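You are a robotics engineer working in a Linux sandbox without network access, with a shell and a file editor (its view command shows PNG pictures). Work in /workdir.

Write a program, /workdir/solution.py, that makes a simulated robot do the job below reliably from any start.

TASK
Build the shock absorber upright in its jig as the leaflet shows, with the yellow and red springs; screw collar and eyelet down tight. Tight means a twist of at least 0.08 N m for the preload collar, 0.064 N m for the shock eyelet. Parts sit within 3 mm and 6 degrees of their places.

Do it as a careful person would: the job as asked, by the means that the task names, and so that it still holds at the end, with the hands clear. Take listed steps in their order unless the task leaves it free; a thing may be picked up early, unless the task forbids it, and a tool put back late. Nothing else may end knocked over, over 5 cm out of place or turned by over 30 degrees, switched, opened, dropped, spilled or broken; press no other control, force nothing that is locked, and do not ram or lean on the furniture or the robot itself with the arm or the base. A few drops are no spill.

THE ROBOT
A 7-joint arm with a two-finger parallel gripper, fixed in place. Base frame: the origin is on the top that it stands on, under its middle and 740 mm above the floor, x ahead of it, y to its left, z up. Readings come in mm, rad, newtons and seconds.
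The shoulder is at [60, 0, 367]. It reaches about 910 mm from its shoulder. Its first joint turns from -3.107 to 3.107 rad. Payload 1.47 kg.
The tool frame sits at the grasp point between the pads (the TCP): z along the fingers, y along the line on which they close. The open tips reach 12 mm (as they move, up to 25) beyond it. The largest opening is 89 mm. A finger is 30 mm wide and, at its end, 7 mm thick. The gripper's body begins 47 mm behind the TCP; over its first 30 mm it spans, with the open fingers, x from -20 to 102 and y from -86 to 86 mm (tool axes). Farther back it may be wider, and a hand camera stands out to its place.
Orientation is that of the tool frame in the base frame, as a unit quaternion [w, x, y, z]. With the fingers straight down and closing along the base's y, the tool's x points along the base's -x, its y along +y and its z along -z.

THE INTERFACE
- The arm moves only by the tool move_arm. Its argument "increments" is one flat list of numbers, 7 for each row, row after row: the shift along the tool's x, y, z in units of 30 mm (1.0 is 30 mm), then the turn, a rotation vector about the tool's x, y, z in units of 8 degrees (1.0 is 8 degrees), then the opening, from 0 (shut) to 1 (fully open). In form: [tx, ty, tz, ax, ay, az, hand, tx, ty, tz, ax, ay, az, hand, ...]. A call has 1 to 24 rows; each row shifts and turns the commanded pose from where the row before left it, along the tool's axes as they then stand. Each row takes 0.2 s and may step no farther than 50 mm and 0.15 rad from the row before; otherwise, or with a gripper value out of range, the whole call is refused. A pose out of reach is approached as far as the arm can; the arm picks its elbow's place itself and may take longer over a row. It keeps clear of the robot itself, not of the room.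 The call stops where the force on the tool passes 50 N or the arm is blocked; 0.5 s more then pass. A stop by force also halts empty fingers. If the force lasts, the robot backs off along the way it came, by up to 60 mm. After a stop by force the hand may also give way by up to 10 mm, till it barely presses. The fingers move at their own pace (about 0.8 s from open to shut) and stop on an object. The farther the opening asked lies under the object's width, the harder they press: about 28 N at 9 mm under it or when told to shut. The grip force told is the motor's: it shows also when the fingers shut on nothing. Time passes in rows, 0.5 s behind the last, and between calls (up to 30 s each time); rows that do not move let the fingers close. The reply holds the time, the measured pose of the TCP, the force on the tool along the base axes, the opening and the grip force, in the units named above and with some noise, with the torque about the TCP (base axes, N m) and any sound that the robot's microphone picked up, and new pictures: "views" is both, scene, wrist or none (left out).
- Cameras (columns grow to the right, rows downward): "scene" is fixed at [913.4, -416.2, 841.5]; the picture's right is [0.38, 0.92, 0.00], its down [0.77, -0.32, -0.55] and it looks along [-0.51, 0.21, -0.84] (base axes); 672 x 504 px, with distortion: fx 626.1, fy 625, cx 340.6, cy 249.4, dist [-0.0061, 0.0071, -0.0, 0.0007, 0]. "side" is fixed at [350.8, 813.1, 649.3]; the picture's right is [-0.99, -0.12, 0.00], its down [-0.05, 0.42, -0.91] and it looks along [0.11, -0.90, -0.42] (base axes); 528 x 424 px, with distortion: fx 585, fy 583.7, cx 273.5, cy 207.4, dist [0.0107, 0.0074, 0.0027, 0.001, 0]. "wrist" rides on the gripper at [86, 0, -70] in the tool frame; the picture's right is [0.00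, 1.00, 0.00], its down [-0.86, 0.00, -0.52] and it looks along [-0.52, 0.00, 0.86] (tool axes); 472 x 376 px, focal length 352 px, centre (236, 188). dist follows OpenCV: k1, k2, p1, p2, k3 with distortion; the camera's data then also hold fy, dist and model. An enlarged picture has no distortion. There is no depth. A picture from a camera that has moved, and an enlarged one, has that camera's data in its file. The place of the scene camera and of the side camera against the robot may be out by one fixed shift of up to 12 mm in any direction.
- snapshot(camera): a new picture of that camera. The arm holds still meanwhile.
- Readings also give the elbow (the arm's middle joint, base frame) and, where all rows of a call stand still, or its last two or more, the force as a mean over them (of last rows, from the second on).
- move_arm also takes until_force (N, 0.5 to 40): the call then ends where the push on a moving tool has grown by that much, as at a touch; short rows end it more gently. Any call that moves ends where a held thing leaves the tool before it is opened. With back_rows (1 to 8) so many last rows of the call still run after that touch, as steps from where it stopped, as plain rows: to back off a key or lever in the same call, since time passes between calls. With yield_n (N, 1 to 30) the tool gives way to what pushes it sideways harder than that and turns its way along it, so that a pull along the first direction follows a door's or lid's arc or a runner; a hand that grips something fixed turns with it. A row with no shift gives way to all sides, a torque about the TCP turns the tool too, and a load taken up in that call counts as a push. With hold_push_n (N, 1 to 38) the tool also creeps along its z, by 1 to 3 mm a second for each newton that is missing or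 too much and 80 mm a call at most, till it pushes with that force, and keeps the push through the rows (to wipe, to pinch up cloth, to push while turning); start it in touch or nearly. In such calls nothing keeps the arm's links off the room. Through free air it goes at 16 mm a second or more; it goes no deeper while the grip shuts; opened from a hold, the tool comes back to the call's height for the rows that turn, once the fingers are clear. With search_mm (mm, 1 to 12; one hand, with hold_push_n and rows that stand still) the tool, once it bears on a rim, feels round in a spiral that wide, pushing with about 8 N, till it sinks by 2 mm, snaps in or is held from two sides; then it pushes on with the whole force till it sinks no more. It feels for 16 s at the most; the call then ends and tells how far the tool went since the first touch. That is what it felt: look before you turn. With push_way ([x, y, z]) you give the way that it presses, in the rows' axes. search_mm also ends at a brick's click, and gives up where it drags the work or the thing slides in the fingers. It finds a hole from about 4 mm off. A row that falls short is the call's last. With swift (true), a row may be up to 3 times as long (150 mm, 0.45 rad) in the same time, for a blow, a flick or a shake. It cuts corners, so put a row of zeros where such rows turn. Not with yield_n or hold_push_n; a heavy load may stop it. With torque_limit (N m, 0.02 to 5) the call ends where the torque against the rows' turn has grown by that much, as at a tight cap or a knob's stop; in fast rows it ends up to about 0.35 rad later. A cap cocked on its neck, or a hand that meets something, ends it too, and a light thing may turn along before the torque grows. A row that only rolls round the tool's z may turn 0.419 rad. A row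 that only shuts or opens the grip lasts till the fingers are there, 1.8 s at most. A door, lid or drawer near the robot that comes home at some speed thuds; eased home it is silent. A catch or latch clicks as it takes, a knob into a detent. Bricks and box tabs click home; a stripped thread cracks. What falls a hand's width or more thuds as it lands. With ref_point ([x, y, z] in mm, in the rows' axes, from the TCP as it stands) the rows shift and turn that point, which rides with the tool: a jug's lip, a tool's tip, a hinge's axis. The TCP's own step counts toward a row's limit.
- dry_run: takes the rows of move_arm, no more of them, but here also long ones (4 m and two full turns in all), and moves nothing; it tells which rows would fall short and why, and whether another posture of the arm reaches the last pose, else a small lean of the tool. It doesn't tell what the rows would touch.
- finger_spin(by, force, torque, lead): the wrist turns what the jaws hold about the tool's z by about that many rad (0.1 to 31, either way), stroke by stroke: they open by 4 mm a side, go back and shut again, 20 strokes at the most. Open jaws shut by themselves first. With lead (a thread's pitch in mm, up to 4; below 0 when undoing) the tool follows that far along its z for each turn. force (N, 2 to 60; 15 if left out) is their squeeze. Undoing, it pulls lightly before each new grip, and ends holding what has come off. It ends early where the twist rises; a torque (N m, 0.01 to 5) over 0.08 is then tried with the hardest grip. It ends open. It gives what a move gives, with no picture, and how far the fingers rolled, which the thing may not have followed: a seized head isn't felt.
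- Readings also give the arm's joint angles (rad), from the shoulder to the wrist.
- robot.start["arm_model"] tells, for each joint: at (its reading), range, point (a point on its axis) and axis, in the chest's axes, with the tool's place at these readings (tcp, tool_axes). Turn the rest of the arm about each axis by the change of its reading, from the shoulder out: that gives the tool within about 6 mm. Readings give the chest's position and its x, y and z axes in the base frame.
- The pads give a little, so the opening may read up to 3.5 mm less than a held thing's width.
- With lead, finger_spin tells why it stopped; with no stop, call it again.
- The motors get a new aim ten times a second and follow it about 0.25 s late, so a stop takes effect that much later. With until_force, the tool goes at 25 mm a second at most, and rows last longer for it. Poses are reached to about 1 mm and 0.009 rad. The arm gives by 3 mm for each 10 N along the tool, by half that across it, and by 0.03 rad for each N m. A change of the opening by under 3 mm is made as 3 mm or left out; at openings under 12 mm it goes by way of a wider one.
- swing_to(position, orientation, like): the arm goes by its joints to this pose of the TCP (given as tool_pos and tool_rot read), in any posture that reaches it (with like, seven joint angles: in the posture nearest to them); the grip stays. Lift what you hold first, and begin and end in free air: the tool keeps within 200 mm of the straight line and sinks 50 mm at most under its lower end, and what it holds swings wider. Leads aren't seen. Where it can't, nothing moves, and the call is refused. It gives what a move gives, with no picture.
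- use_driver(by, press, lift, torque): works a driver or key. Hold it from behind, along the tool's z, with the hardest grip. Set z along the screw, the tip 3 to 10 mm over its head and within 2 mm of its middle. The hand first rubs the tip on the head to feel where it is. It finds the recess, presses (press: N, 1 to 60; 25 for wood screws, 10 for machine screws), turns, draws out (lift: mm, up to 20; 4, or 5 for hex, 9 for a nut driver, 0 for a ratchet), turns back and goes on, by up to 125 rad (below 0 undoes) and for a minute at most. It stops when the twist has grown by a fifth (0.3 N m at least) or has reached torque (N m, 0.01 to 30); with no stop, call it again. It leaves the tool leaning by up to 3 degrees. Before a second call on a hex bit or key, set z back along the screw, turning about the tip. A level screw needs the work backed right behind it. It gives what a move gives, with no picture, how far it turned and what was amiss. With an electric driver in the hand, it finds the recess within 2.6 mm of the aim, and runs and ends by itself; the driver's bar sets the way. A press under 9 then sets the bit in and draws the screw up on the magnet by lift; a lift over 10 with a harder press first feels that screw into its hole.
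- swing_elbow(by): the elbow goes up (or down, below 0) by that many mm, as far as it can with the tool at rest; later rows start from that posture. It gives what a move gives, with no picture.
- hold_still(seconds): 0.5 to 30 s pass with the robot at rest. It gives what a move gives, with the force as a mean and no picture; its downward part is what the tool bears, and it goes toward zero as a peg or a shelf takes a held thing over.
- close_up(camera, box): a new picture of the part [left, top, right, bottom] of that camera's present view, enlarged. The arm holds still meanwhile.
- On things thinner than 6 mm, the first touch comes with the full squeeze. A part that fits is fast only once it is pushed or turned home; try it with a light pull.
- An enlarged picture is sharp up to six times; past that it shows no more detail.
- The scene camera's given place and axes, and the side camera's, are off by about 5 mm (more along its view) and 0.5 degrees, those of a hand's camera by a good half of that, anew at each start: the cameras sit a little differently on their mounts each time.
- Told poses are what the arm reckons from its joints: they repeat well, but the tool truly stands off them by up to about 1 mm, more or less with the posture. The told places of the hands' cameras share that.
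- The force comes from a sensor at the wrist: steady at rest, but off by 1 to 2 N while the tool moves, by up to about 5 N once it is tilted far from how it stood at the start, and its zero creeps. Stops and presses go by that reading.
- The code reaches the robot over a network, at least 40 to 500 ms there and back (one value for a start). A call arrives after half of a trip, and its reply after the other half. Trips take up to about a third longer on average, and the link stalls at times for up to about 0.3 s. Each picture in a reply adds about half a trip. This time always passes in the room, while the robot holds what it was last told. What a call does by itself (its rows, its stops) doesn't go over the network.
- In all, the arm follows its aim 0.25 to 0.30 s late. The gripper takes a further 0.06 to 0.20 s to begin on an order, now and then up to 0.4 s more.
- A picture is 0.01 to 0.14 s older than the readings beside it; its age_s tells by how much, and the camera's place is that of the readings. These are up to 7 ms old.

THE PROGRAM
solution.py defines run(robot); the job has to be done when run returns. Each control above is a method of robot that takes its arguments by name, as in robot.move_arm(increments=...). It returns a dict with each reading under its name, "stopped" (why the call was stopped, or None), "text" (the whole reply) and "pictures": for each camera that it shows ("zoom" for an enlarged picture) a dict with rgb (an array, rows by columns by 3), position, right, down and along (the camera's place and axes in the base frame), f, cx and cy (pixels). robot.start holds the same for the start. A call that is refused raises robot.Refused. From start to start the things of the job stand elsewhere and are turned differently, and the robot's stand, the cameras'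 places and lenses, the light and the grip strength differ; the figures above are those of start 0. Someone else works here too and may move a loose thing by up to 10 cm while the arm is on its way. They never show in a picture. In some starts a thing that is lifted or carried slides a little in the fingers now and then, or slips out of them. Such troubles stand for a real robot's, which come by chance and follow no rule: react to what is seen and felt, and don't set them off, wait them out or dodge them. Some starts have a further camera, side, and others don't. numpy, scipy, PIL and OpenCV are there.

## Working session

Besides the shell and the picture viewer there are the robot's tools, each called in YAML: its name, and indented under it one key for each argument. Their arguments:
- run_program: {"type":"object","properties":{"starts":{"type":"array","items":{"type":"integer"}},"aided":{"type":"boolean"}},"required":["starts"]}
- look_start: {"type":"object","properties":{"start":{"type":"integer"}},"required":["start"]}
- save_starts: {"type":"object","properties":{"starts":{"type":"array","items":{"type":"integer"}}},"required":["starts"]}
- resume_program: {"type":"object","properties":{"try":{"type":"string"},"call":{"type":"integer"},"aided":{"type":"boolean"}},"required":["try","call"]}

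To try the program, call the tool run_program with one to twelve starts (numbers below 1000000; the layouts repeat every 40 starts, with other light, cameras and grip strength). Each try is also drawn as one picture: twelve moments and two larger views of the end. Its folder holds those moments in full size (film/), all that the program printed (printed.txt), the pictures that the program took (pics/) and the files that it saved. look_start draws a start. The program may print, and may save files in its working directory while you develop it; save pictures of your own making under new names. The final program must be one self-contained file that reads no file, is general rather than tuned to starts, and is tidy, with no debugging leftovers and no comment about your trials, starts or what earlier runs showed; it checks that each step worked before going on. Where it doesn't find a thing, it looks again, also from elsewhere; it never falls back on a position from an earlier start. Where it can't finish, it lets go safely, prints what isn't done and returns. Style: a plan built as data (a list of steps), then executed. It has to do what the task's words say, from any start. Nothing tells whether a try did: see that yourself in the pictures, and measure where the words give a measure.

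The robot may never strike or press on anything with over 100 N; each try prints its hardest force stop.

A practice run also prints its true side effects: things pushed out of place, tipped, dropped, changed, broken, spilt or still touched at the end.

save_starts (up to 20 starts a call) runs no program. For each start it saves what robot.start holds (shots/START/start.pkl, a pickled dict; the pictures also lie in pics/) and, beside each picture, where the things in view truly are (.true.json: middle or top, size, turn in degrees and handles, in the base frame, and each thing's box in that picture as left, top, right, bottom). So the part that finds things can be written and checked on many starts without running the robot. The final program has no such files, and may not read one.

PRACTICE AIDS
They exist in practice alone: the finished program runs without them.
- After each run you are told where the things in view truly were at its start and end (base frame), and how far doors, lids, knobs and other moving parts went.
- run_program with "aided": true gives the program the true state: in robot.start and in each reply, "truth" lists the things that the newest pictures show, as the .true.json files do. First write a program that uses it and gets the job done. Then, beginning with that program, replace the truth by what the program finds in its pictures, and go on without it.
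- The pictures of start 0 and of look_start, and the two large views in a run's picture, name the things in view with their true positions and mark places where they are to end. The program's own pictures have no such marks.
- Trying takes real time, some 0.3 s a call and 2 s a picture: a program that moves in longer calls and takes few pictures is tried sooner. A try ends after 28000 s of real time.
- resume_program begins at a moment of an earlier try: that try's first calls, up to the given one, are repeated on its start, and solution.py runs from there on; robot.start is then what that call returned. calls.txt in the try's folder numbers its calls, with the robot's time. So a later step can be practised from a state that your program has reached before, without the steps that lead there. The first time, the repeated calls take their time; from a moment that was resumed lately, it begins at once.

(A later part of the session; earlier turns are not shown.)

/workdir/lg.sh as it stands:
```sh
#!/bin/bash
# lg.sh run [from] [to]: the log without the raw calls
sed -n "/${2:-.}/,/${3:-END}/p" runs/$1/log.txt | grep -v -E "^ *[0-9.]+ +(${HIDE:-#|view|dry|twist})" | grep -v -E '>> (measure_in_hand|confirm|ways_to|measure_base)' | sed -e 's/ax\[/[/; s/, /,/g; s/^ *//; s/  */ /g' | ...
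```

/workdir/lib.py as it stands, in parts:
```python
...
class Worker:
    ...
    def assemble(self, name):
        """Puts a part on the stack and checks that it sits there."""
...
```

View /workdir/tmp/m.png

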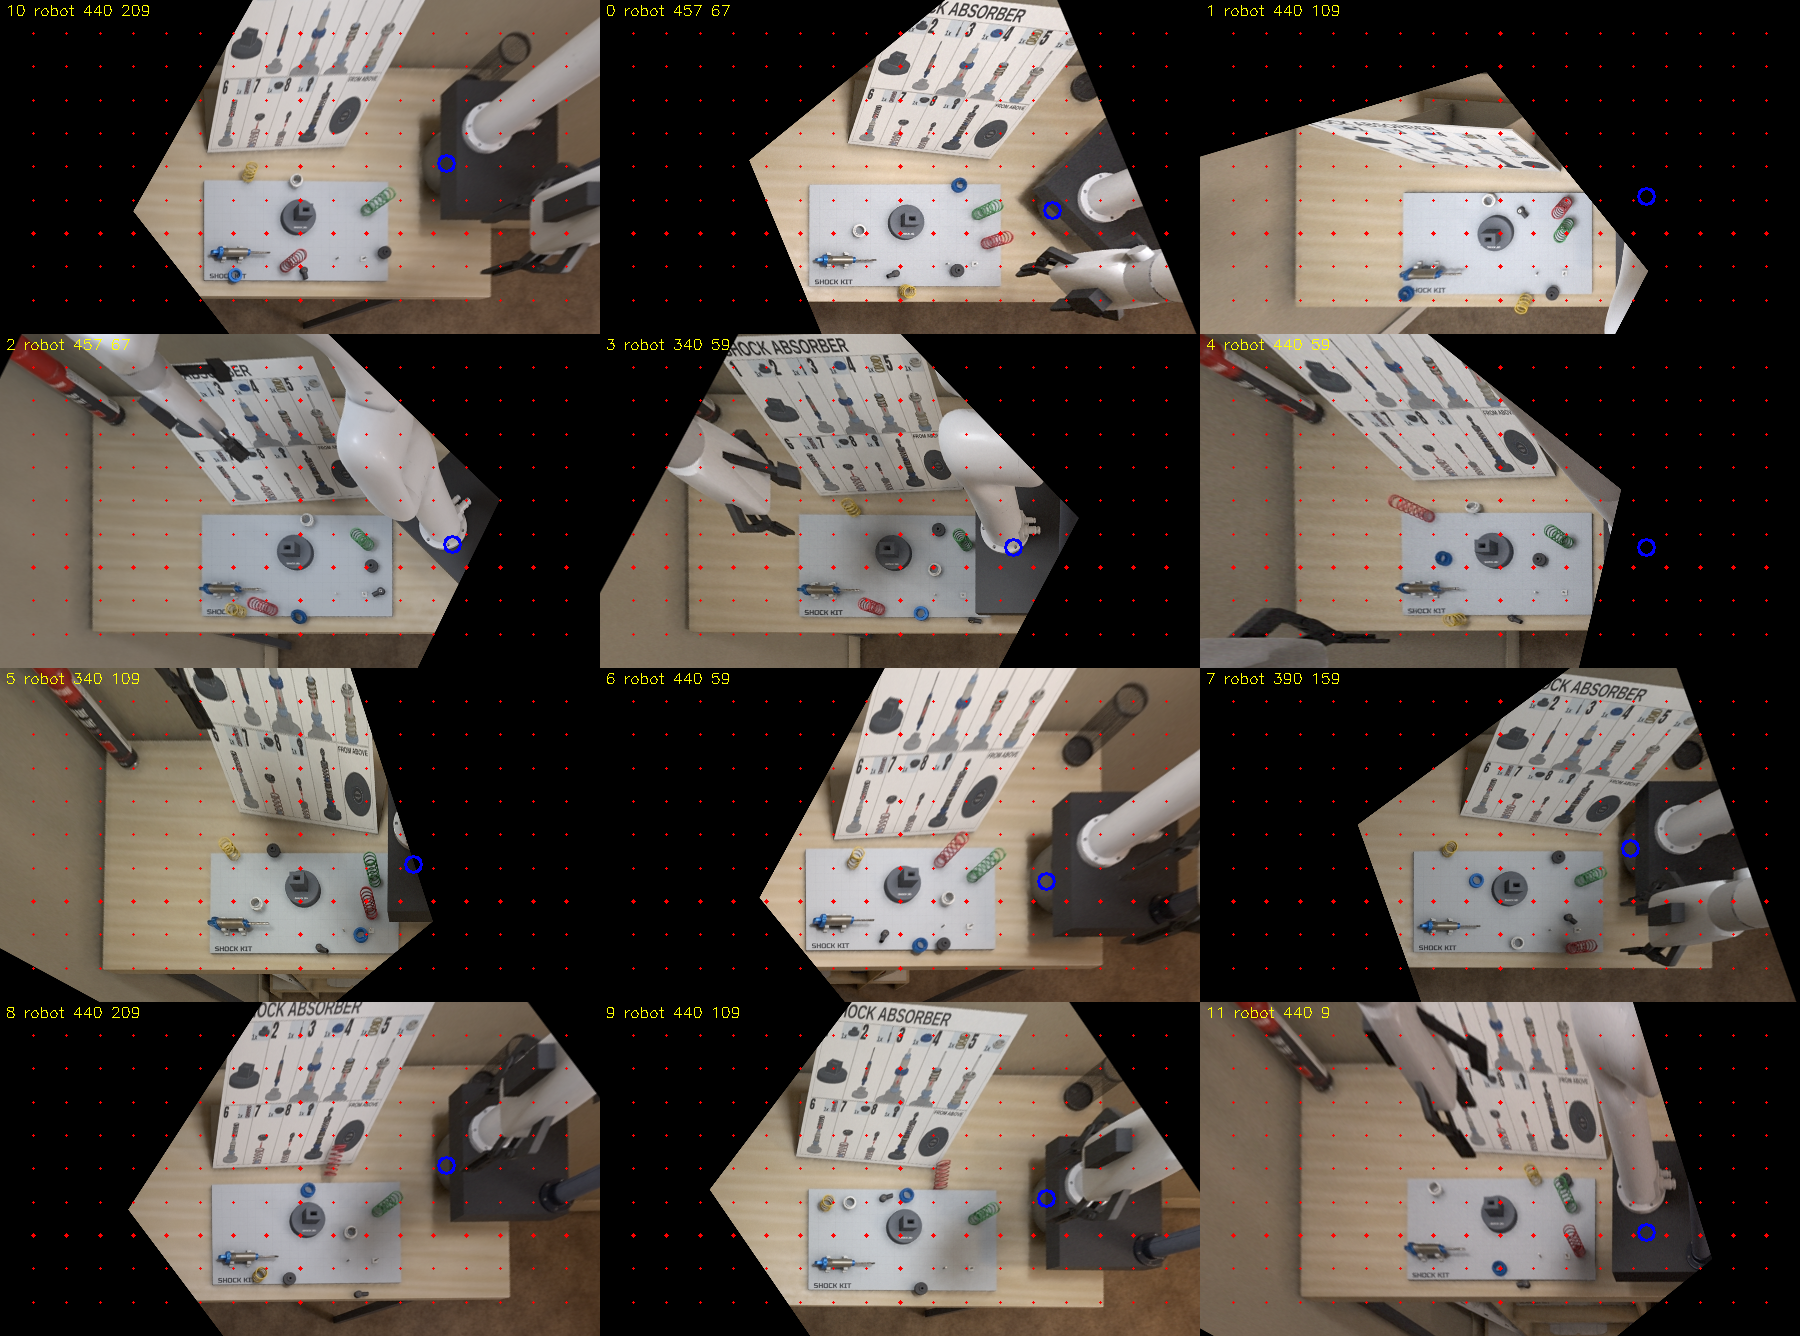

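```bash
cd /workdir; W=175 ./lg.sh 035_start37 | grep -E "!! (INJ|assemble|recover|tighten)|>> (pick|set_down)|entered|letgo" | cut -c1-150 | head -90; W=175 ./lg.sh 035_start1 | grep -E "!! (INJ|assemble|recover)|>> (pick|set_down)|rec body" | head -12
```

```text
110.8 >> pick:body
121.3 entered cost 3.39 of 11 last [587.6,185.8,40.0] [0.74,-0.002,-0.672] yaw-0.2 x [0.67,-0.0,0.74] [(0.0,42),39.8]
141.7 !! INJECTED drop body [613.9,165.1,210.0]
145.2 !! assemble the body slipped out of the fingers
239.8 >> pick:body
249.9 entered cost 3.32 of 11 last [587.2,185.7,39.9] [0.741,-0.003,-0.671] yaw-0.2 x [0.67,-0.0,0.74] [(0.0,42),39.8]
275.1 entered cost 0.69 of 2 last [412.7,71.6,103.6] [-0.641,0.148,-0.753] yaw-12.0 x [0.74,-0.16,-0.66] []
297.2 letgo body [400.6,75.0,116.8] [0.004,-0.001,1.0] yaw179.8 height 1.5
335.4 >> pick:collar
346.6 entered cost 1.23 of 8 last [447.3,239.7,39.5] [-0.471,0.346,-0.811] yaw143.2 x [-0.65,0.49,0.58] [(0.0,-36),57]
360.9 !! assemble the collar slipped out of the fingers
458.3 >> pick:collar
465.3 entered cost 1.01 of 8 last [446.8,239.3,39.3] [-0.477,0.335,-0.813] yaw144.5 x [-0.66,0.47,0.58] [(0.0,-36),57]
485.5 !! INJECTED drop collar [434.9,147.5,255.6]
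489.5 !! assemble the collar slipped out of the fingers
588.7 >> pick:collar
596.0 entered cost 0.92 of 8 last [452.4,189.7,39.5] [-0.427,0.399,-0.811] yaw136.9 x [-0.59,0.55,0.58] [(0.0,-36),57]
619.5 entered cost 0.43 of 24 last [402.0,71.4,97.8] [-0.315,0.501,-0.806] yaw121.6 x [-0.42,0.69,0.59] []
651.0 letgo collar [400.2,74.5,71.5] [-0.002,0.002,1.0] yaw-15.2 height -1.8
683.8 entered cost 0.66 of 48 last [392.9,82.8,82.2] [0.451,-0.494,-0.743] yaw132.4 x [-0.5,0.55,-0.67] [120]
975.5 >> pick:yellow spring
983.0 entered cost 0.62 of 8 last [602.1,-55.6,43.5] [-0.281,-0.25,-0.927] yaw-118.5 x [-0.45,-0.82,0.36] [(0.0,-33),52]
998.3 !! assemble the fingers did not close on the yellow spring as they should
1084.7 >> pick:yellow spring
1093.5 entered cost 0.63 of 8 last [660.7,-74.2,38.1] [-0.091,-0.548,-0.832] yaw-100.4 x [-0.15,-0.82,0.56] [(0.0,-33),52]
1112.5 !! assemble the yellow spring slipped out of the fingers
1193.5 >> pick:yellow spring
1202.9 entered cost 2.26 of 8 last [579.7,61.0,40.2] [-0.394,-0.322,-0.861] yaw-140.7 x [-0.67,-0.54,0.51] [(0.8,60),52]
1228.5 entered cost 1.10 of 22 last [408.7,64.3,94.0] [-0.54,0.664,-0.517] yaw-50.4 x [0.33,-0.4,-0.86] []
1280.4 letgo yellow spring [397.8,77.0,89.0] [0.043,-0.042,0.998] yaw-45.3 height 1.8
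1317.5 >> pick:coupler
1325.2 entered cost 1.10 of 8 last [461.4,-18.2,40.3] [-0.319,0.436,-0.842] yaw125.7 x [-0.49,0.68,0.54] [(0.0,-33),53.8]
1340.0 !! assemble the coupler slipped out of the fingers
1436.5 >> pick:coupler
1447.8 entered cost 1.85 of 24 last [459.7,-14.4,41.0] [-0.223,-0.475,-0.851] yaw-118.2 x [-0.4,-0.75,0.52] [(0.0,-33),53.8]
1468.8 entered cost 0.92 of 24 last [404.2,72.7,131.2] [-0.041,-0.497,-0.867] yaw-87.6 x [0.04,-0.87,0.5] []
1496.7 letgo coupler [398.0,76.4,107.5] [-0.007,-0.001,1.0] yaw28.2 height 0.1
1533.2 >> pick:red spring
1539.9 entered cost 0.41 of 8 last [548.7,42.0,81.1] [-0.179,-0.519,-0.836] yaw-110.0 x [-0.29,-0.79,0.55] [(0.0,-33),52]
1561.4 entered cost 0.10 of 24 last [401.0,83.9,182.4] [-0.16,-0.52,-0.839] yaw-108.5 x [-0.27,-0.8,0.54] []
1588.0 letgo red spring [400.4,76.1,146.0] [-0.003,0.004,1.0] yaw27.9 height 0.1
1631.8 >> pick:cup
1644.7 entered cost 2.38 of 30 last [306.5,-36.9,41.1] [-0.249,0.574,-0.78] yaw116.1 x [-0.34,0.7,0.63] [(0.17,-40),53.8]
1659.8 !! assemble the cup slipped out of the fingers
1741.1 >> pick:cup
1751.0 entered cost 2.31 of 30 last [306.4,-38.3,40.2] [-0.181,0.642,-0.745] yaw107.9 x [-0.23,0.71,0.67] [(0.17,-40),53.8]
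1780.8 !! INJECTED drop cup [551.8,10.3,133.4]
1784.6 !! assemble the cup slipped out of the fingers
1869.5 >> pick:cup
1883.8 entered cost 9.63 of 30 last [552.1,31.3,35.6] [0.08,-0.892,-0.444] yaw-88.4 x [0.01,-0.44,0.9] [(3,115),53.8]
1899.1 >> set_down:
1904.6 !! assemble the cup slipped out of the fingers
1984.9 >> pick:cup
2003.7 entered cost 10.46 of 29 last [555.4,22.8,35.7] [0.046,-0.893,-0.448] yaw-91.1 x [-0.01,-0.45,0.89] [(3,115),53.8]
2018.5 >> set_down:
2030.4 entered cost 6.47 of 22 last [567.8,-9.2,36.5] [-0.491,0.491,-0.719] yaw-45.0 x [0.51,-0.51,-0.69] []
2039.8 letgo cup [550.9,8.1,27.4] [-0.677,0.671,0.304] yaw44.9 height -154.8
2103.0 >> pick:cup
2111.7 entered cost 0.96 of 8 last [562.6,-7.5,41.4] [-0.207,0.489,-0.847] yaw116.5 x [-0.38,0.76,0.53] [(0.0,-33),53.8]
2132.6 entered cost 0.49 of 24 last [399.9,75.1,206.7] [-0.444,0.3,-0.845] yaw145.8 x [-0.7,0.47,0.54] []
2153.7 letgo cup [399.5,77.1,182.8] [-0.008,0.013,1.0] yaw27.4 height 0.7
2197.8 >> pick:eyelet
2205.6 entered cost 3.01 of 2 last [308.2,274.4,32.3] [-0.235,0.453,-0.86] yaw118.9 x [-0.42,0.75,0.51] [(0.25,65),29]
2225.7 !! INJECTED drop eyelet [316.9,260.3,249.2]
2229.2 !! assemble the eyelet slipped out of the fingers
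2316.3 >> pick:eyelet
2340.2 entered cost 3.37 of 22 last [287.0,232.3,41.9] [-0.124,-0.352,-0.928] yaw43.5 x [0.68,0.65,-0.34] [(1.0,-180),53]
2354.9 >> set_down:
2363.1 entered cost 1.02 of 48 last [585.0,30.6,42.7] [-0.07,0.0,-0.998] yaw0.0 x [1.0,0.0,-0.07] []
2371.6 letgo eyelet [590.3,30.1,20.8] [0.008,-1.0,-0.016] yaw-174.5 height -192.7
2383.9 >> pick:eyelet
2403.8 entered cost 2.80 of 12 last [593.3,35.6,41.3] [-0.331,-0.172,-0.928] yaw0.8 x [0.94,0.01,-0.34] [(1.0,-180),53]
2419.3 >> set_down:
2424.7 entered cost 1.04 of 48 last [586.4,30.2,41.2] [-0.07,0.0,-0.998] yaw0.0 x [1.0,0.0,-0.07] []
2433.9 letgo eyelet [590.5,30.0,19.6] [0.001,-1.0,0.008] yaw177.6 height -193.9
2446.5 >> pick:eyelet
2467.0 entered cost 2.81 of 12 last [593.8,35.3,41.0] [-0.337,-0.159,-0.928] yaw-1.3 x [0.94,-0.02,-0.34] [(1.0,-180),53]
2482.1 >> set_down:
2487.5 entered cost 0.97 of 48 last [584.8,30.2,41.6] [-0.07,0.0,-0.998] yaw0.0 x [1.0,0.0,-0.07] []
2496.8 letgo eyelet [590.8,30.1,19.5] [0.01,-1.0,-0.006] yaw-178.1 height -194.0
2509.3 !! assemble there is no grip by which the eyelet can be put on
58.4 rec body 0.70 [677.3,186.6,24.2] [-1.0,0.005,-0.005] yaw-86.9 0.9s TRUE [678.0,186.0,26.0] tilt90 yaw-90.0
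94.6 rec body 0.69 [677.5,186.0,25.8] [-1.0,-0.002,0.003] yaw-91.5 0.9s TRUE [678.0,186.0,26.0] tilt90 yaw-90.0
103.5 >> pick:body
126.5 !! INJECTED drop body [664.5,100.4,151.2]
129.2 !! assemble the body slipped out of the fingers
157.2 rec body 0.62 [665.1,139.7,19.9] [-0.991,-0.131,-0.033] yaw97.5 4.5s TRUE [666.0,140.0,21.0] tilt93 yaw-83.0
157.2 rec body 0.35 [704.3,144.7,19.9] [0.99,0.132,0.057] yaw-127.2 4.6s TRUE [666.0,140.0,21.0] tilt93 yaw-83.0
157.2 rec body 0.62 [665.1,139.7,19.9] [-0.991,-0.131,-0.033] yaw97.5 4.7s TRUE [666.0,140.0,21.0] tilt93 yaw-83.0
193.3 rec body 0.61 [664.8,139.7,20.2] [-0.99,-0.134,-0.039] yaw-82.3 0.8s TRUE [666.0,140.0,21.0] tilt93 yaw-83.0
216.7 rec body 0.64 [664.7,139.8,20.5] [-0.991,-0.133,-0.034] yaw-82.4 0.7s TRUE [666.0,140.0,21.0] tilt93 yaw-83.0
224.8 >> pick:body
224.8 !! assemble there is no room to grip the body
```

```bash
cd /workdir; ls runs/035_start1/film; cat fv.py | head -30; python3 fv.py 035_start1 confirm:body 2 4
```

```text
00_0s.png
01_23s.png
02_47s.png
03_102s.png
04_130s.png
05_189s.png
06_233s.png
07_310s.png
08_413s.png
09_570s.png
10_744s.png
11_932s.png
"""fv.py run pattern [first count]: draws logged fits on their views."""
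import sys; sys.path.insert(0,'.')
from off import *
import re
def fits(run):
    F=[]
    with open(run+'/fits.pkl','rb') as f:
        while True:
            try: F.append(pickle.load(f))
            except EOFError: return F
def views(run):
    V,_=load(run); D={}
    for v in V:
        v.lens=Lens(); v.lens.gain=v.d['gain']; v.lens.error=v.d['error']; D[v.number]=v
    return D
if __name__=='__main__':
    run='runs/'+sys.argv[1]; D=views(run); F=[f for f in fits(run) if re.search(sys.argv[2],'%s %s %s %.1f'%(f['kind'],f['name'],f['tag'],f['clock']))]
    a=int(sys.argv[3]) if len(sys.argv)>3 else 0; n=int(sys.argv[4]) if len(sys.argv)>4 else 8
    ims,labs=[],[]
    for f in F[a:a+n]:
        for k in f['views']:
            v=D[k].from_hand() if f['hand'] else D[k]
            ims.append(draw(v,[(SHAPES[f['name']],f['T'])],1.8)); labs.append('%.0f %s %.2f v%d'%(f['clock'],f['name'],f['score'],k))
    ims,labs=ims[:12],labs[:12]
    montage(ims,'tmp/m.png',min(4,len(ims)),0.8 if len(ims)>3 else 1,labs)
```

View /workdir/tmp/m.png

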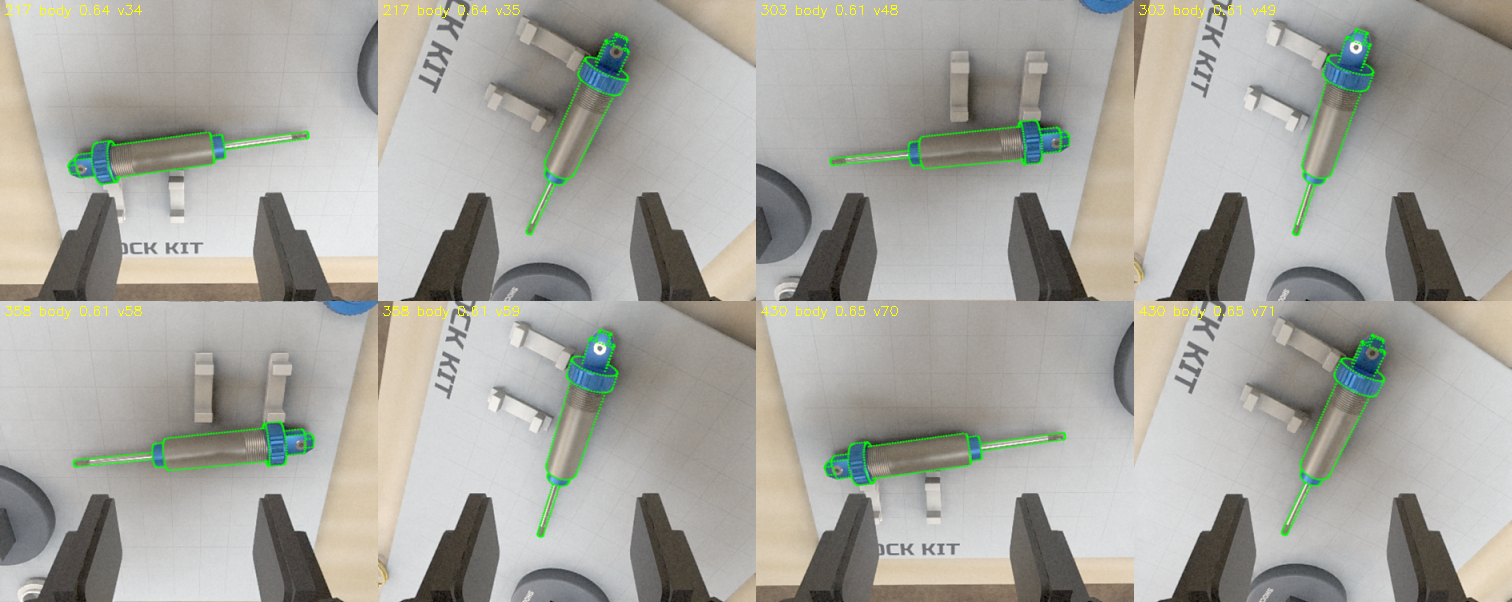

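```bash
cd /workdir; for t in 360.9 1112.5 1340.0 1659.8 1904.6; do grep -B9 -m1 "^ *$t !! " runs/035_start37/log.txt | grep -E "#|fit" | tail -5| sed -e 's/, /,/g; s/ q \[[^]]*\]//; s/  */ /g' | cut -c1-200; echo; done; cat runs/035_start37/calls.txt | sed -n 195,200p
```

```text
 352.8 #177 move_ 13 {'until_force': 7} [447.0,239.8,54.3] F [0.1,0.6,0.2] T [-0.09,0.0,0.05] w 56.8 
 355.4 #178 move_ 8 {'until_force': 7} [447.0,239.8,40.4] F [0.2,0.7,0.4] T [-0.11,-0.02,0.06] w 56.8 
 357.3 #179 move_ 2 [447.0,239.7,40.6] F [0.16,0.47,0.68] T [-0.11,-0.03,0.05] w 40.0 
 358.9 #180 move_ 3 [446.8,239.7,51.5] F [-0.3,0.6,0.1] T [-0.09,-0.07,0.03] w 40.0 
 360.9 #181 move_ 5 [446.2,240.1,115.5] F [-0.2,0.6,0.4] T [-0.09,-0.05,0.04] w 0.0 stopped in row 5: the held thing left the tool; the commanded pose is now the measured one 

1106.6 #549 move_ 3 [661.1,-74.8,49.5] F [1.3,0.4,0.1] T [-0.04,0.16,-0.1] w 35.6 
1108.6 #550 move_ 5 [660.7,-74.8,112.8] F [1.0,-0.2,0.0] T [0.04,0.12,-0.08] w 35.6 
1108.6 fit yellow spring 0.98 [-4.0,-0.1,21.5] ax[0.542,-0.029,-0.84] yaw-18.2 d [-0.7,-0.12,-0.74] r [-1.55,0.15,-0.94] TRUE [660.0,-84.0,92.0] tilt0 yaw-109.0
1112.5 #552 swing 0 [530.6,52.2,222.1] F [0.4,5.7,2.9] T [-0.41,0.0,0.06] w 0.0 the held thing left the tool; the commanded pose is now the measured one 

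1331.6 #664 move_ 13 {'until_force': 7} [461.1,-17.4,53.6] F [0.3,0.9,0.5] T [-0.14,0.02,0.05] w 54.0 
1334.3 #665 move_ 8 {'until_force': 7} [461.0,-17.4,39.7] F [0.4,0.8,0.3] T [-0.11,0.03,0.05] w 54.0 
1336.4 #666 move_ 2 [461.0,-17.4,39.8] F [0.37,0.79,0.36] T [-0.11,0.04,0.05] w 37.6 
1338.0 #667 move_ 3 [460.5,-16.6,52.4] F [0.5,0.7,0.2] T [-0.1,0.06,0.05] w 37.6 
1340.0 #668 move_ 5 [461.3,-17.3,115.1] F [0.6,0.6,0.1] T [-0.08,0.06,0.06] w 19.6 stopped in row 5: the held thing left the tool; the commanded pose is now the measured one 

1651.2 #827 move_ 13 {'until_force': 7} [306.6,-37.4,54.1] F [0.3,0.9,0.9] T [-0.18,0.01,0.06] w 54.0 
1653.8 #828 move_ 8 {'until_force': 7} [307.0,-37.3,40.0] F [0.4,1.1,0.7] T [-0.17,0.02,0.06] w 54.0 
1656.0 #829 move_ 2 [306.8,-37.2,40.0] F [0.42,1.07,0.71] T [-0.16,0.02,0.07] w 37.6 
1657.6 #830 move_ 3 [306.4,-36.9,51.6] F [0.4,1.1,0.5] T [-0.17,0.01,0.06] w 37.6 
1659.8 #831 move_ 5 [307.1,-36.8,116.2] F [0.3,0.9,0.6] T [-0.16,0.0,0.05] w 10.4 stopped in row 5: the held thing left the tool; the commanded pose is now the measured one 

1899.1 #946 move_ 5 [551.7,31.0,110.2] F [1.6,0.4,0.4] T [0.06,0.1,-0.23] w 37.2 
1899.1 fit cup 0.92 [-10.8,0.5,24.0] ax[-0.887,-0.01,0.461] yaw-86.0 d [-0.58,0.58,-0.53] r [0.16,2.35,0.38] TRUE [553.0,14.0,90.0] tilt177 yaw-80.0
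1902.8 #948 swing 0 [551.2,30.6,139.2] F [1.1,0.8,0.0] T [-0.01,0.07,-0.16] w 37.2 
1904.6 #949 swing 0 [555.4,16.6,142.5] F [2.6,-2.2,1.6] T [0.25,0.16,-0.28] w 0.0 the held thing left the tool; the commanded pose is now the measured one 

195 385.9 s move_arm
196 386.6 s snapshot
197 389.9 s swing_to
198 392.0 s move_arm
199 392.4 s snapshot
200 395.2 s swing_to
```

```bash
cd /workdir; for r in runs/03[2345]_*; do n=$(grep -c "!! assemble.*slipped" $r/log.txt); i=$(grep -c INJECTED $r/log.txt); m=$(grep -c "!! assemble.*\(no longer\|did not close\|met some\)" $r/log.txt); [ $((n-i+m)) -gt 0 ] && echo $r real slips $((n-i)) moved $m; done; python3 fv.py 035_start37 'confirm:eyelet' 0 8
```

```text
runs/033_start2 real slips 0 moved 1
runs/033_start6 real slips 1 moved 0
runs/034_start22 real slips 0 moved 1
runs/034_start28 real slips 0 moved 1
runs/034_start30 real slips 1 moved 0
runs/035_start10 real slips 0 moved 3
runs/035_start33 real slips 0 moved 1
runs/035_start34 real slips 1 moved 1
runs/035_start35 real slips 1 moved 0
runs/035_start36 real slips 0 moved 1
runs/035_start37 real slips 5 moved 1
runs/035_start7 real slips 1 moved 0
runs/035_start9 real slips 1 moved 0grep: runs/032_start3/log.txt: No such file or directory
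grep: runs/032_start3/log.txt: No such file or directory
grep: runs/032_start3/log.txt: No such file or directory
```

View /workdir/tmp/m.png

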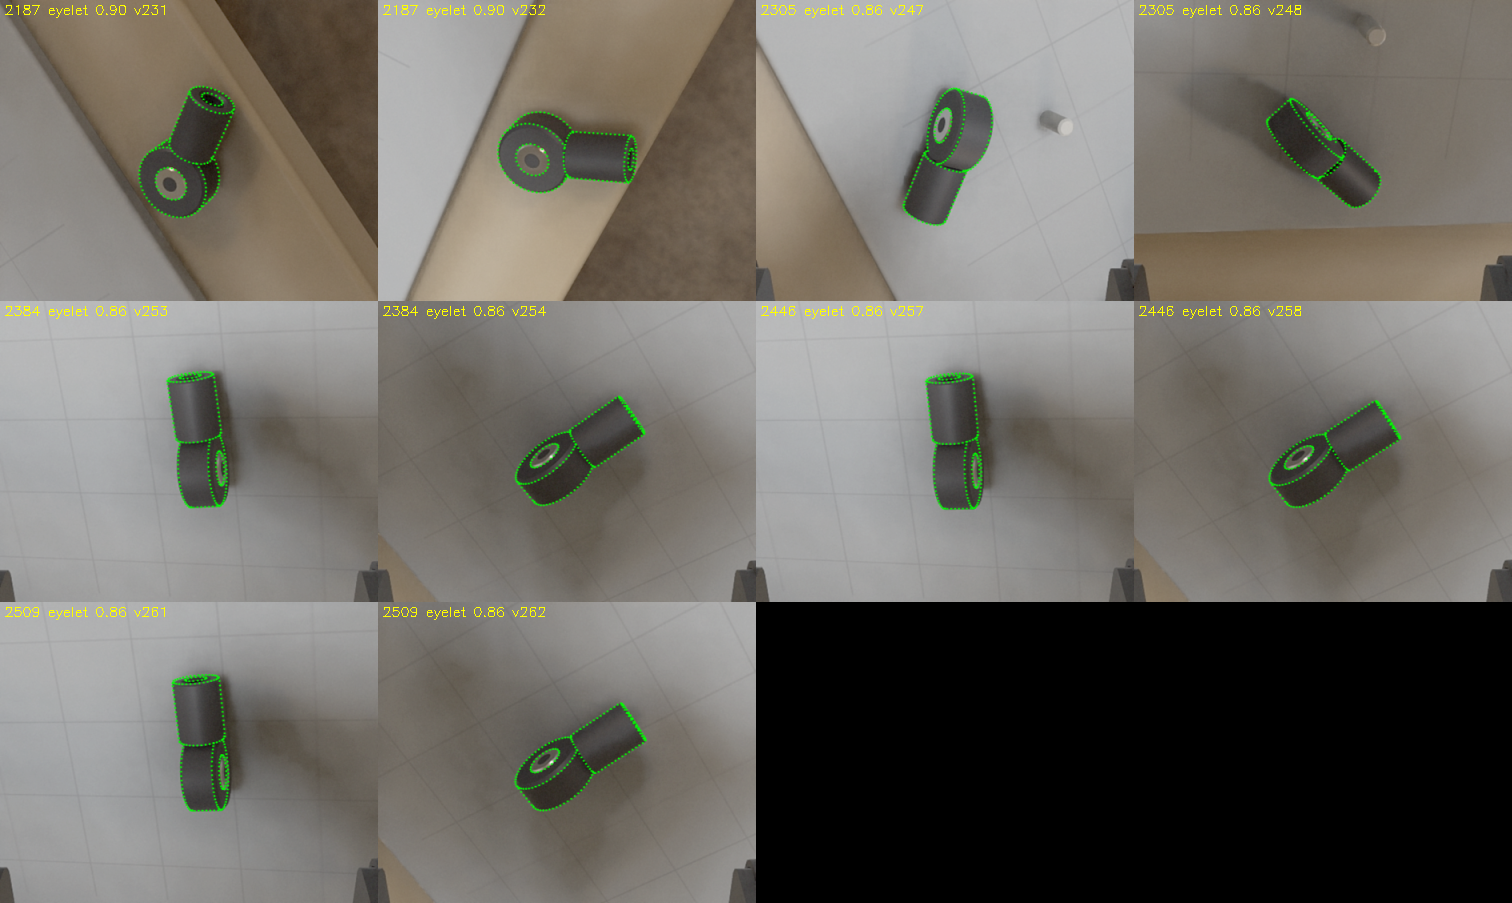

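```bash
cd /workdir; for r in 035_start33 035_start36; do echo == $r; W=190 ./lg.sh $r | grep -B42 -m1 "does not go down" | grep -E "entered|best (body|coupler)|rec (yellow|coupler)|letgo|seating|INJ" | cut -c1-190 | (head -7; echo ...; tail -3); W=190 ./lg.sh $r | grep -E "INJ|yellow spring beside|letgo (yel|coup)|!! ass"; done
```

```text
== 035_start33
927.2 seating yellow spring beside 1.6 above 0.4 lean 1.2
939.6 rec coupler 0.72 [302.0,317.5,14.2] [0.028,-0.046,0.999] yaw2.1 0.7s TRUE [303.0,317.0,15.0] tilt0 yaw165.0
951.6 entered cost 1.12 of 8 last [301.9,318.9,39.4] [0.135,-0.482,-0.866] yaw-72.5 x [0.26,-0.83,0.5] [(0.0,-33),53.8]
962.9 best coupler 0.83 [-10.8,0.5,21.6] [0.517,-0.005,-0.856] yaw-77.4 0.7s
967.5 entered cost 0.83 of 24 last [450.6,176.7,131.2] [-0.13,-0.507,-0.852] yaw-104.6 x [-0.22,-0.82,0.52] []
974.0 best body 0.80 [448.9,174.6,114.8] [0.005,0.002,1.0] yaw0.6 0.9s
975.8 best coupler 0.82 [-10.3,0.6,21.2] [0.499,0.008,-0.866] yaw-76.8 1.0s
...
145.5 !! INJECTED drop body [566.3,227.3,190.4]
148.4 !! assemble the body slipped out of the fingers
311.2 !! INJECTED drop collar [461.9,167.5,258.1]
314.1 !! assemble the collar slipped out of the fingers
460.6 !! assemble the arm finds no way to get there
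916.0 letgo yellow spring [448.2,174.0,87.8] [0.001,-0.006,1.0] yaw-29.4 height 0.5
927.2 seating yellow spring beside 1.6 above 0.4 lean 1.2
1051.5 !! assemble the coupler does not go down on to its seat
1064.4 letgo coupler [619.6,110.9,15.1] [-0.027,-0.016,1.0] yaw-60.1 height -91.7
1133.6 seating yellow spring beside 0.7 above 0.6 lean 0.3
1199.7 letgo coupler [449.4,174.4,107.3] [0.002,-0.0,1.0] yaw0.4 height -0.1
1256.2 !! INJECTED drop red spring [258.7,279.9,201.4]
1259.1 !! assemble the red spring slipped out of the fingers
1427.4 !! assemble the fingers did not close on the cup as they should
1509.2 !! INJECTED drop cup [501.0,257.3,195.1]
1512.1 !! assemble the cup slipped out of the fingers
== 035_start36
899.9 seating yellow spring beside 0.9 above 0.0 lean 0.5
913.0 rec coupler 0.90 [658.5,120.1,15.2] [-0.002,0.007,1.0] yaw-2.8 0.6s TRUE [659.0,119.0,15.0] tilt0 yaw-63.0
926.5 entered cost 1.14 of 8 last [659.2,117.8,40.3] [-0.162,0.514,-0.843] yaw107.5 x [-0.25,0.8,0.54] [(0.0,-33),53.8]
937.9 best coupler 0.85 [-12.2,-0.0,22.5] [0.579,0.013,-0.815] yaw107.4 0.8s
942.4 entered cost 0.52 of 24 last [451.9,173.9,131.4] [-0.514,0.241,-0.823] yaw155.4 x [-0.75,0.34,0.57] []
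947.3 best body 0.81 [448.6,176.3,115.0] [-0.006,-0.001,1.0] yaw179.8 0.9s
949.0 best coupler 0.85 [-11.3,-0.0,22.2] [0.554,-0.006,-0.832] yaw107.0 0.8s
...
136.2 !! INJECTED drop body [551.0,230.5,189.8]
138.8 !! assemble the body slipped out of the fingers
244.8 !! assemble the arm finds no way to get there
734.8 !! INJECTED drop yellow spring [514.4,147.5,238.5]
737.7 !! assemble the yellow spring slipped out of the fingers
889.6 letgo yellow spring [449.6,176.3,87.1] [-0.001,-0.007,-1.0] yaw29.8 height -0.2
899.9 seating yellow spring beside 0.9 above 0.0 lean 0.5
1023.7 !! assemble the coupler does not go down on to its seat
1035.9 letgo coupler [619.9,110.9,17.9] [0.017,-0.011,1.0] yaw24.5 height -90.4
1103.0 seating yellow spring beside 0.5 above 0.2 lean 0.1
1137.2 !! assemble the fingers did not close on the coupler as they should
1202.8 seating yellow spring beside 0.4 above 0.3 lean 0.1
1265.2 letgo coupler [449.6,177.0,106.0] [-0.008,-0.004,1.0] yaw29.8 height -1.4
1411.0 !! INJECTED drop cup [600.0,110.5,132.7]
1413.9 !! assemble the cup slipped out of the fingers
1563.8 !! INJECTED drop eyelet [433.1,257.2,238.7]
1566.4 !! assemble the eyelet slipped out of the fingers
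```

```bash
cd /workdir; for a in "035_start33 96[7]" "035_start36 942"; do set -- $a; echo == $1; sed -n "/^ *$2\.[0-9] *entered/,/does not go down/p" runs/$1/log.txt | grep -E "until_force|fit coupler|best (body|coup)|fit body" | sed -e 's/, /,/g; s/ q \[[^]]*\]//; s/  */ /g; s/T \[[^]]*\]//' | cut -c1-165 | grep -v "best coupler" | head -26; done
```

```text
== 035_start33
 974.0 best body 0.80 [448.9,174.6,114.8] ax[0.005,0.002,1.0] yaw0.6 0.9s
 975.8 fit coupler 0.81 [-11.3,0.5,22.2] ax[0.513,-0.0,-0.858] yaw-77.2 d [0.19,0.04,0.03] r [0.14,0.96,0.09] TRUE [449.0,175.0,224.0] tilt2 yaw133.0
 984.3 #636 move_ 24 {'until_force': 5} [449.7,175.5,179.3] F [0.2,0.6,0.2]  w 38.1 
 987.8 #637 move_ 21 {'until_force': 5} [450.4,176.2,149.1] F [-0.3,0.6,0.8]  w 38.1 stopped in row 14: the force on the tool changed by as much as was asked; the co
 988.9 fit coupler 0.79 [-11.0,0.4,22.2] ax[0.508,0.006,-0.861] yaw-76.9 d [0.24,-0.06,0.03] r [0.31,0.35,0.19] TRUE [450.0,174.0,130.0] tilt1 yaw133.0
 992.4 #641 move_ 11 {'until_force': 5} [449.3,176.8,149.2] F [0.6,0.6,1.4]  w 38.1 stopped in row 4: the force on the tool changed by as much as was asked; the comm
 993.4 fit coupler 0.80 [-11.1,0.5,22.0] ax[0.513,0.005,-0.858] yaw-77.0 d [-0.1,0.07,-0.23] r [-0.07,-0.33,-0.05] TRUE [449.0,174.0,129.0] tilt1 yaw133.0
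 996.8 #645 move_ 11 {'until_force': 5} [450.3,177.0,149.2] F [-0.2,0.5,0.8]  w 38.1 stopped in row 4: the force on the tool changed by as much as was asked; the com
 997.8 fit coupler 0.81 [-11.0,0.5,21.9] ax[0.502,0.008,-0.865] yaw-76.8 d [0.13,0.07,-0.04] r [0.16,0.7,0.1] TRUE [450.0,175.0,130.0] tilt1 yaw133.0
1001.3 #649 move_ 11 {'until_force': 5} [450.7,175.4,149.7] F [0.3,0.9,1.2]  w 38.1 stopped in row 5: the force on the tool changed by as much as was asked; the comm
1002.3 fit coupler 0.80 [-10.7,0.4,22.0] ax[0.499,0.006,-0.867] yaw-76.9 d [0.28,-0.15,0.11] r [-0.1,0.23,-0.05] TRUE [449.0,173.0,130.0] tilt1 yaw133.0
1005.8 #653 move_ 11 {'until_force': 5} [449.6,176.8,149.4] F [0.5,0.7,0.8]  w 38.1 stopped in row 5: the force on the tool changed by as much as was asked; the comm
1006.8 fit coupler 0.83 [-10.6,0.5,22.0] ax[0.503,0.004,-0.864] yaw-77.0 d [0.08,0.12,-0.05] r [-0.1,-0.29,-0.06] TRUE [448.0,175.0,130.0] tilt1 yaw133.0
1010.2 #657 move_ 11 {'until_force': 5} [451.1,176.3,149.3] F [-0.1,0.3,0.6]  w 38.1 stopped in row 4: the force on the tool changed by as much as was asked; the com
1011.2 fit coupler 0.81 [-10.6,0.6,21.9] ax[0.498,0.003,-0.867] yaw-76.9 d [0.01,0.09,-0.09] r [-0.05,0.33,-0.03] TRUE [450.0,174.0,130.0] tilt1 yaw133.0
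1014.6 #661 move_ 11 {'until_force': 5} [451.0,177.4,148.9] F [-0.3,0.3,0.4]  w 38.1 stopped in row 4: the force on the tool changed by as much as was asked; the com
1015.7 fit coupler 0.81 [-10.5,0.5,21.9] ax[0.489,0.003,-0.872] yaw-76.9 d [0.09,-0.09,-0.0] r [-0.01,0.59,-0.0] TRUE [449.0,176.0,130.0] tilt1 yaw133.0
1019.4 #665 move_ 11 {'until_force': 5} [450.0,175.3,149.9] F [0.0,0.7,0.4]  w 38.1 stopped in row 4: the force on the tool changed by as much as was asked; the comm
1020.4 fit coupler 0.80 [-10.6,0.5,21.8] ax[0.503,0.002,-0.864] yaw-77.0 d [-0.04,0.05,-0.1] r [-0.05,-0.89,-0.04] TRUE [449.0,173.0,129.0] tilt1 yaw133.0
1023.9 #669 move_ 11 {'until_force': 5} [449.9,176.7,149.4] F [-0.1,0.9,0.7]  w 38.1 stopped in row 5: the force on the tool changed by as much as was asked; the com
1025.0 fit coupler 0.84 [-10.5,0.5,21.8] ax[0.494,0.004,-0.869] yaw-76.9 d [0.12,-0.07,0.05] r [0.1,0.59,0.06] TRUE [449.0,175.0,130.0] tilt1 yaw133.0
1028.4 #673 move_ 11 {'until_force': 5} [450.6,176.0,149.8] F [0.5,0.6,0.4]  w 38.1 stopped in row 4: the force on the tool changed by as much as was asked; the comm
1029.4 fit coupler 0.81 [-10.6,0.3,21.7] ax[0.499,0.008,-0.867] yaw-76.8 d [-0.09,-0.17,-0.16] r [0.2,-0.33,0.11] TRUE [449.0,173.0,130.0] tilt1 yaw133.0
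1032.8 #677 move_ 11 {'until_force': 5} [449.8,175.8,149.5] F [0.2,0.7,0.8]  w 38.1 stopped in row 5: the force on the tool changed by as much as was asked; the comm
1033.8 fit coupler 0.80 [-10.6,0.4,21.6] ax[0.497,0.008,-0.868] yaw-76.8 d [-0.04,0.05,-0.11] r [0.02,0.11,0.01] TRUE [449.0,173.0,130.0] tilt1 yaw133.0
1037.1 #681 move_ 11 {'until_force': 5} [451.0,177.2,149.4] F [-0.4,0.3,0.9]  w 38.1 stopped in row 4: the force on the tool changed by as much as was asked; the com
== 035_start36
 947.3 best body 0.81 [448.6,176.3,115.0] ax[-0.006,-0.001,1.0] yaw179.8 0.9s
 949.0 fit coupler 0.84 [-11.5,-0.0,22.4] ax[0.559,0.002,-0.829] yaw107.2 d [0.26,0.0,0.21] r [-0.3,0.97,-0.21] TRUE [449.0,176.0,223.0] tilt2 yaw-14.0
 957.3 #621 move_ 24 {'until_force': 5} [451.9,174.8,179.3] F [0.1,-0.4,-0.3]  w 37.1 
 960.7 #622 move_ 21 {'until_force': 5} [452.8,175.3,151.2] F [0.3,-0.3,-0.4]  w 36.7 stopped in row 14: the force on the tool changed by as much as was asked; the c
 961.8 fit coupler 0.83 [-11.7,-0.1,22.2] ax[0.462,0.012,-0.887] yaw108.5 d [-0.14,-0.14,-0.22] r [0.52,6.43,0.25] TRUE [451.0,175.0,131.0] tilt7 yaw-12.0
 965.4 #626 move_ 11 {'until_force': 5} [448.4,175.6,151.4] F [0.5,-0.3,-0.1]  w 36.7 stopped in row 4: the force on the tool changed by as much as was asked; the co
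 966.4 fit coupler 0.84 [-11.6,-0.0,22.2] ax[0.453,0.014,-0.891] yaw108.6 d [0.06,0.13,0.03] r [0.09,0.58,0.05] TRUE [449.0,175.0,131.0] tilt1 yaw-12.0
 969.6 #630 move_ 11 {'until_force': 5} [448.8,175.8,151.7] F [0.2,-0.2,0.1]  w 36.7 stopped in row 4: the force on the tool changed by as much as was asked; the com
 970.6 fit coupler 0.84 [-11.7,0.0,22.1] ax[0.456,0.01,-0.89] yaw108.5 d [-0.11,0.07,-0.13] r [-0.2,-0.16,-0.1] TRUE [449.0,175.0,131.0] tilt0 yaw-12.0
 973.9 #634 move_ 12 {'until_force': 5} [447.8,176.6,152.2] F [0.5,-0.7,0.2]  w 36.7 stopped in row 4: the force on the tool changed by as much as was asked; the com
 975.0 fit coupler 0.85 [-11.6,0.0,22.2] ax[0.45,0.011,-0.893] yaw108.6 d [0.15,-0.02,0.11] r [0.01,0.39,0.0] TRUE [449.0,175.0,132.0] tilt0 yaw-12.0
 978.3 #638 move_ 12 {'until_force': 5} [447.8,176.6,152.2] F [0.4,-0.4,0.5]  w 36.7 stopped in row 4: the force on the tool changed by as much as was asked; the com
 979.4 fit coupler 0.85 [-11.5,-0.1,22.3] ax[0.448,0.012,-0.894] yaw108.6 d [0.1,-0.15,0.1] r [0.08,0.12,0.04] TRUE [449.0,176.0,132.0] tilt1 yaw-12.0
 982.7 #642 move_ 12 {'until_force': 5} [448.0,175.8,152.3] F [0.4,-0.3,0.3]  w 36.7 stopped in row 4: the force on the tool changed by as much as was asked; the com
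 983.8 fit coupler 0.83 [-11.6,-0.1,22.1] ax[0.454,0.01,-0.891] yaw108.5 d [-0.15,0.05,-0.19] r [-0.1,-0.41,-0.05] TRUE [449.0,175.0,132.0] tilt1 yaw-12.0
 987.2 #646 move_ 12 {'until_force': 5} [449.3,176.0,151.8] F [-0.1,-0.3,0.6]  w 36.7 stopped in row 4: the force on the tool changed by as much as was asked; the co
 988.2 fit coupler 0.83 [-11.5,-0.3,22.2] ax[0.449,0.007,-0.894] yaw108.5 d [0.1,-0.24,0.11] r [-0.14,0.35,-0.07] TRUE [450.0,175.0,131.0] tilt0 yaw-12.0
 991.6 #650 move_ 12 {'until_force': 5} [447.8,176.8,152.8] F [0.4,-0.8,0.3]  w 36.7 stopped in row 4: the force on the tool changed by as much as was asked; the com
 992.6 fit coupler 0.85 [-11.5,-0.1,22.2] ax[0.447,0.007,-0.894] yaw108.5 d [-0.02,0.22,-0.05] r [-0.01,0.1,-0.0] TRUE [447.0,176.0,132.0] tilt1 yaw-12.0
 996.0 #654 move_ 12 {'until_force': 5} [448.9,176.7,152.1] F [0.0,-0.6,0.4]  w 36.7 stopped in row 5: the force on the tool changed by as much as was asked; the com
 997.0 fit coupler 0.83 [-11.5,-0.1,22.2] ax[0.45,0.005,-0.893] yaw108.4 d [0.06,0.02,0.05] r [-0.13,-0.2,-0.07] TRUE [450.0,176.0,131.0] tilt1 yaw-12.0
1000.3 #658 move_ 12 {'until_force': 5} [447.8,176.4,152.4] F [0.5,-0.5,0.0]  w 36.7 stopped in row 4: the force on the tool changed by as much as was asked; the com
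1001.3 fit coupler 0.84 [-11.6,-0.0,22.2] ax[0.45,0.007,-0.893] yaw108.5 d [-0.09,0.06,-0.08] r [0.12,-0.01,0.06] TRUE [449.0,175.0,132.0] tilt1 yaw-12.0
1004.7 #662 move_ 12 {'until_force': 5} [447.4,176.9,152.5] F [0.7,-0.5,0.6]  w 36.7 stopped in row 4: the force on the tool changed by as much as was asked; the com
1005.8 fit coupler 0.86 [-11.6,-0.0,22.2] ax[0.45,0.006,-0.893] yaw108.5 d [-0.04,-0.01,-0.01] r [-0.07,0.0,-0.03] TRUE [449.0,176.0,131.0] tilt1 yaw-12.0
1009.1 #666 move_ 12 {'until_force': 5} [448.8,175.3,151.8] F [0.1,0.0,0.4]  w 36.7 stopped in row 5: the force on the tool changed by as much as was asked; the comm
```

```bash
cd /workdir; cat > tmp/palm.py <<'E'
import re,glob,numpy as np
for name in ('collar','coupler'):
  rows=[]
  for r in sorted(glob.glob('runs/03[345]_*')):
    L=open(r+'/log.txt').read()
    for m in re.finditer(r'>> put_on:%s\n(.*?)(letgo|!! put_on)'%name,L,re.S):
        t=m.group(1); f=re.findall(r'fit %s [\d.]+ \[(.*?)\] ax\[(.*?)\]'%name,t)
        if not f: continue
        p,a=[np.array(eval(x)) for x in f[0]]
        if a[2]>0: a=-a
        x=p[0]+(p[2]+47)*a[0]/-a[2]-2.55/-a[2]
        stops=re.findall(r"until_force': 5\} \[.*?, .*?, (.*?)\].*?stopped",t)
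        rows.append((round(x,1),round(np.degrees(np.arctan2(a[0],-a[2])),1),r[5:],len(stops),stops[:2]))
  rows.sort(); print(name)
  for r in rows[:12]+rows[-4:]: print('  ',*r)
  print('  more than one touch:',[r for r in rows if r[3]>1])
E
python3 tmp/palm.py | cut -c1-900
```

```text
collar
   -200.3 -70.4 035_start38 0 []
   -64.4 -45.1 035_start4 1 ['95.7']
   32.2 34.3 034_start29 1 ['98.6']
   33.4 34.8 035_start0 1 ['97.9']
   34.5 36.1 034_start25 1 ['98.3']
   35.1 36.3 035_start33 1 ['97.4']
   35.8 36.5 033_start5 1 ['100.4']
   35.9 35.9 033_start3 1 ['98.5']
   36.6 36.8 034_start32 1 ['97.0']
   36.7 37.0 034_start26 1 ['97.1']
   36.8 36.8 033_start17 1 ['97.9']
   36.9 36.8 034_start28 1 ['99.0']
   39.6 38.4 033_start14 0 []
   40.2 39.0 034_start27 1 ['97.3']
   43.6 39.2 035_start34 0 []
   90.3 56.1 035_start7 1 ['93.9']
  more than one touch: []
coupler
   26.8 33.2 034_start26 14 ['148.4', '149.0']
   27.1 30.9 035_start33 14 ['149.1', '149.2']
   28.1 31.9 035_start37 1 ['132.2']
   29.7 32.8 034_start24 1 ['133.0']
   30.2 33.3 033_start5 2 ['152.0', '131.7']
   30.4 33.7 033_start2 1 ['132.1']
   30.4 33.9 035_start0 2 ['163.1', '132.1']
   30.5 33.2 034_start22 1 ['132.0']
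   30.6 33.3 033_start12 0 []
   30.6 34.0 033_start8 1 ['131.6']
   30.8 33.7 034_start30 2 ['136.4', '131.4']
   30.9 32.9 034_start27 1 ['133.4']
   45.5 41.4 033_start14 1 ['132.0']
   45.7 40.5 035_start34 1 ['131.8']
   46.7 41.2 034_start23 1 ['131.6']
   46.8 40.5 033_start3 1 ['133.6']
  more than one touch: [(np.float64(26.8), np.float64(33.2), '034_start26', 14, ['148.4', '149.0']), (np.float64(27.1), np.float64(30.9), '035_start33', 14, ['149.1', '149.2']), (np.float64(30.2), np.float64(33.3), '033_start5', 2, ['152.0', '131.7']), (np.float64(30.4), np.float64(33.9), '035_start0', 2, ['163.1', '132.1']), (np.float64(30.8), np.float64(33.7), '034_start30', 2, ['136.4', '131.4']), (np.float64(31.5), np.float64(33.6), '034_start21', 2, ['163.4', '133.3']), (np.float64(32.2), np.float64(34.0), '035_start36', 14, ['151.2', '151.4']), (np.float64(32.3), np.float64(33.8), '035_start33', 2, ['163.2', '132.2']), (np.float64(33.4), np.float64(34.6), '035_start10', 2, ['162.7', '132.3'])]
```

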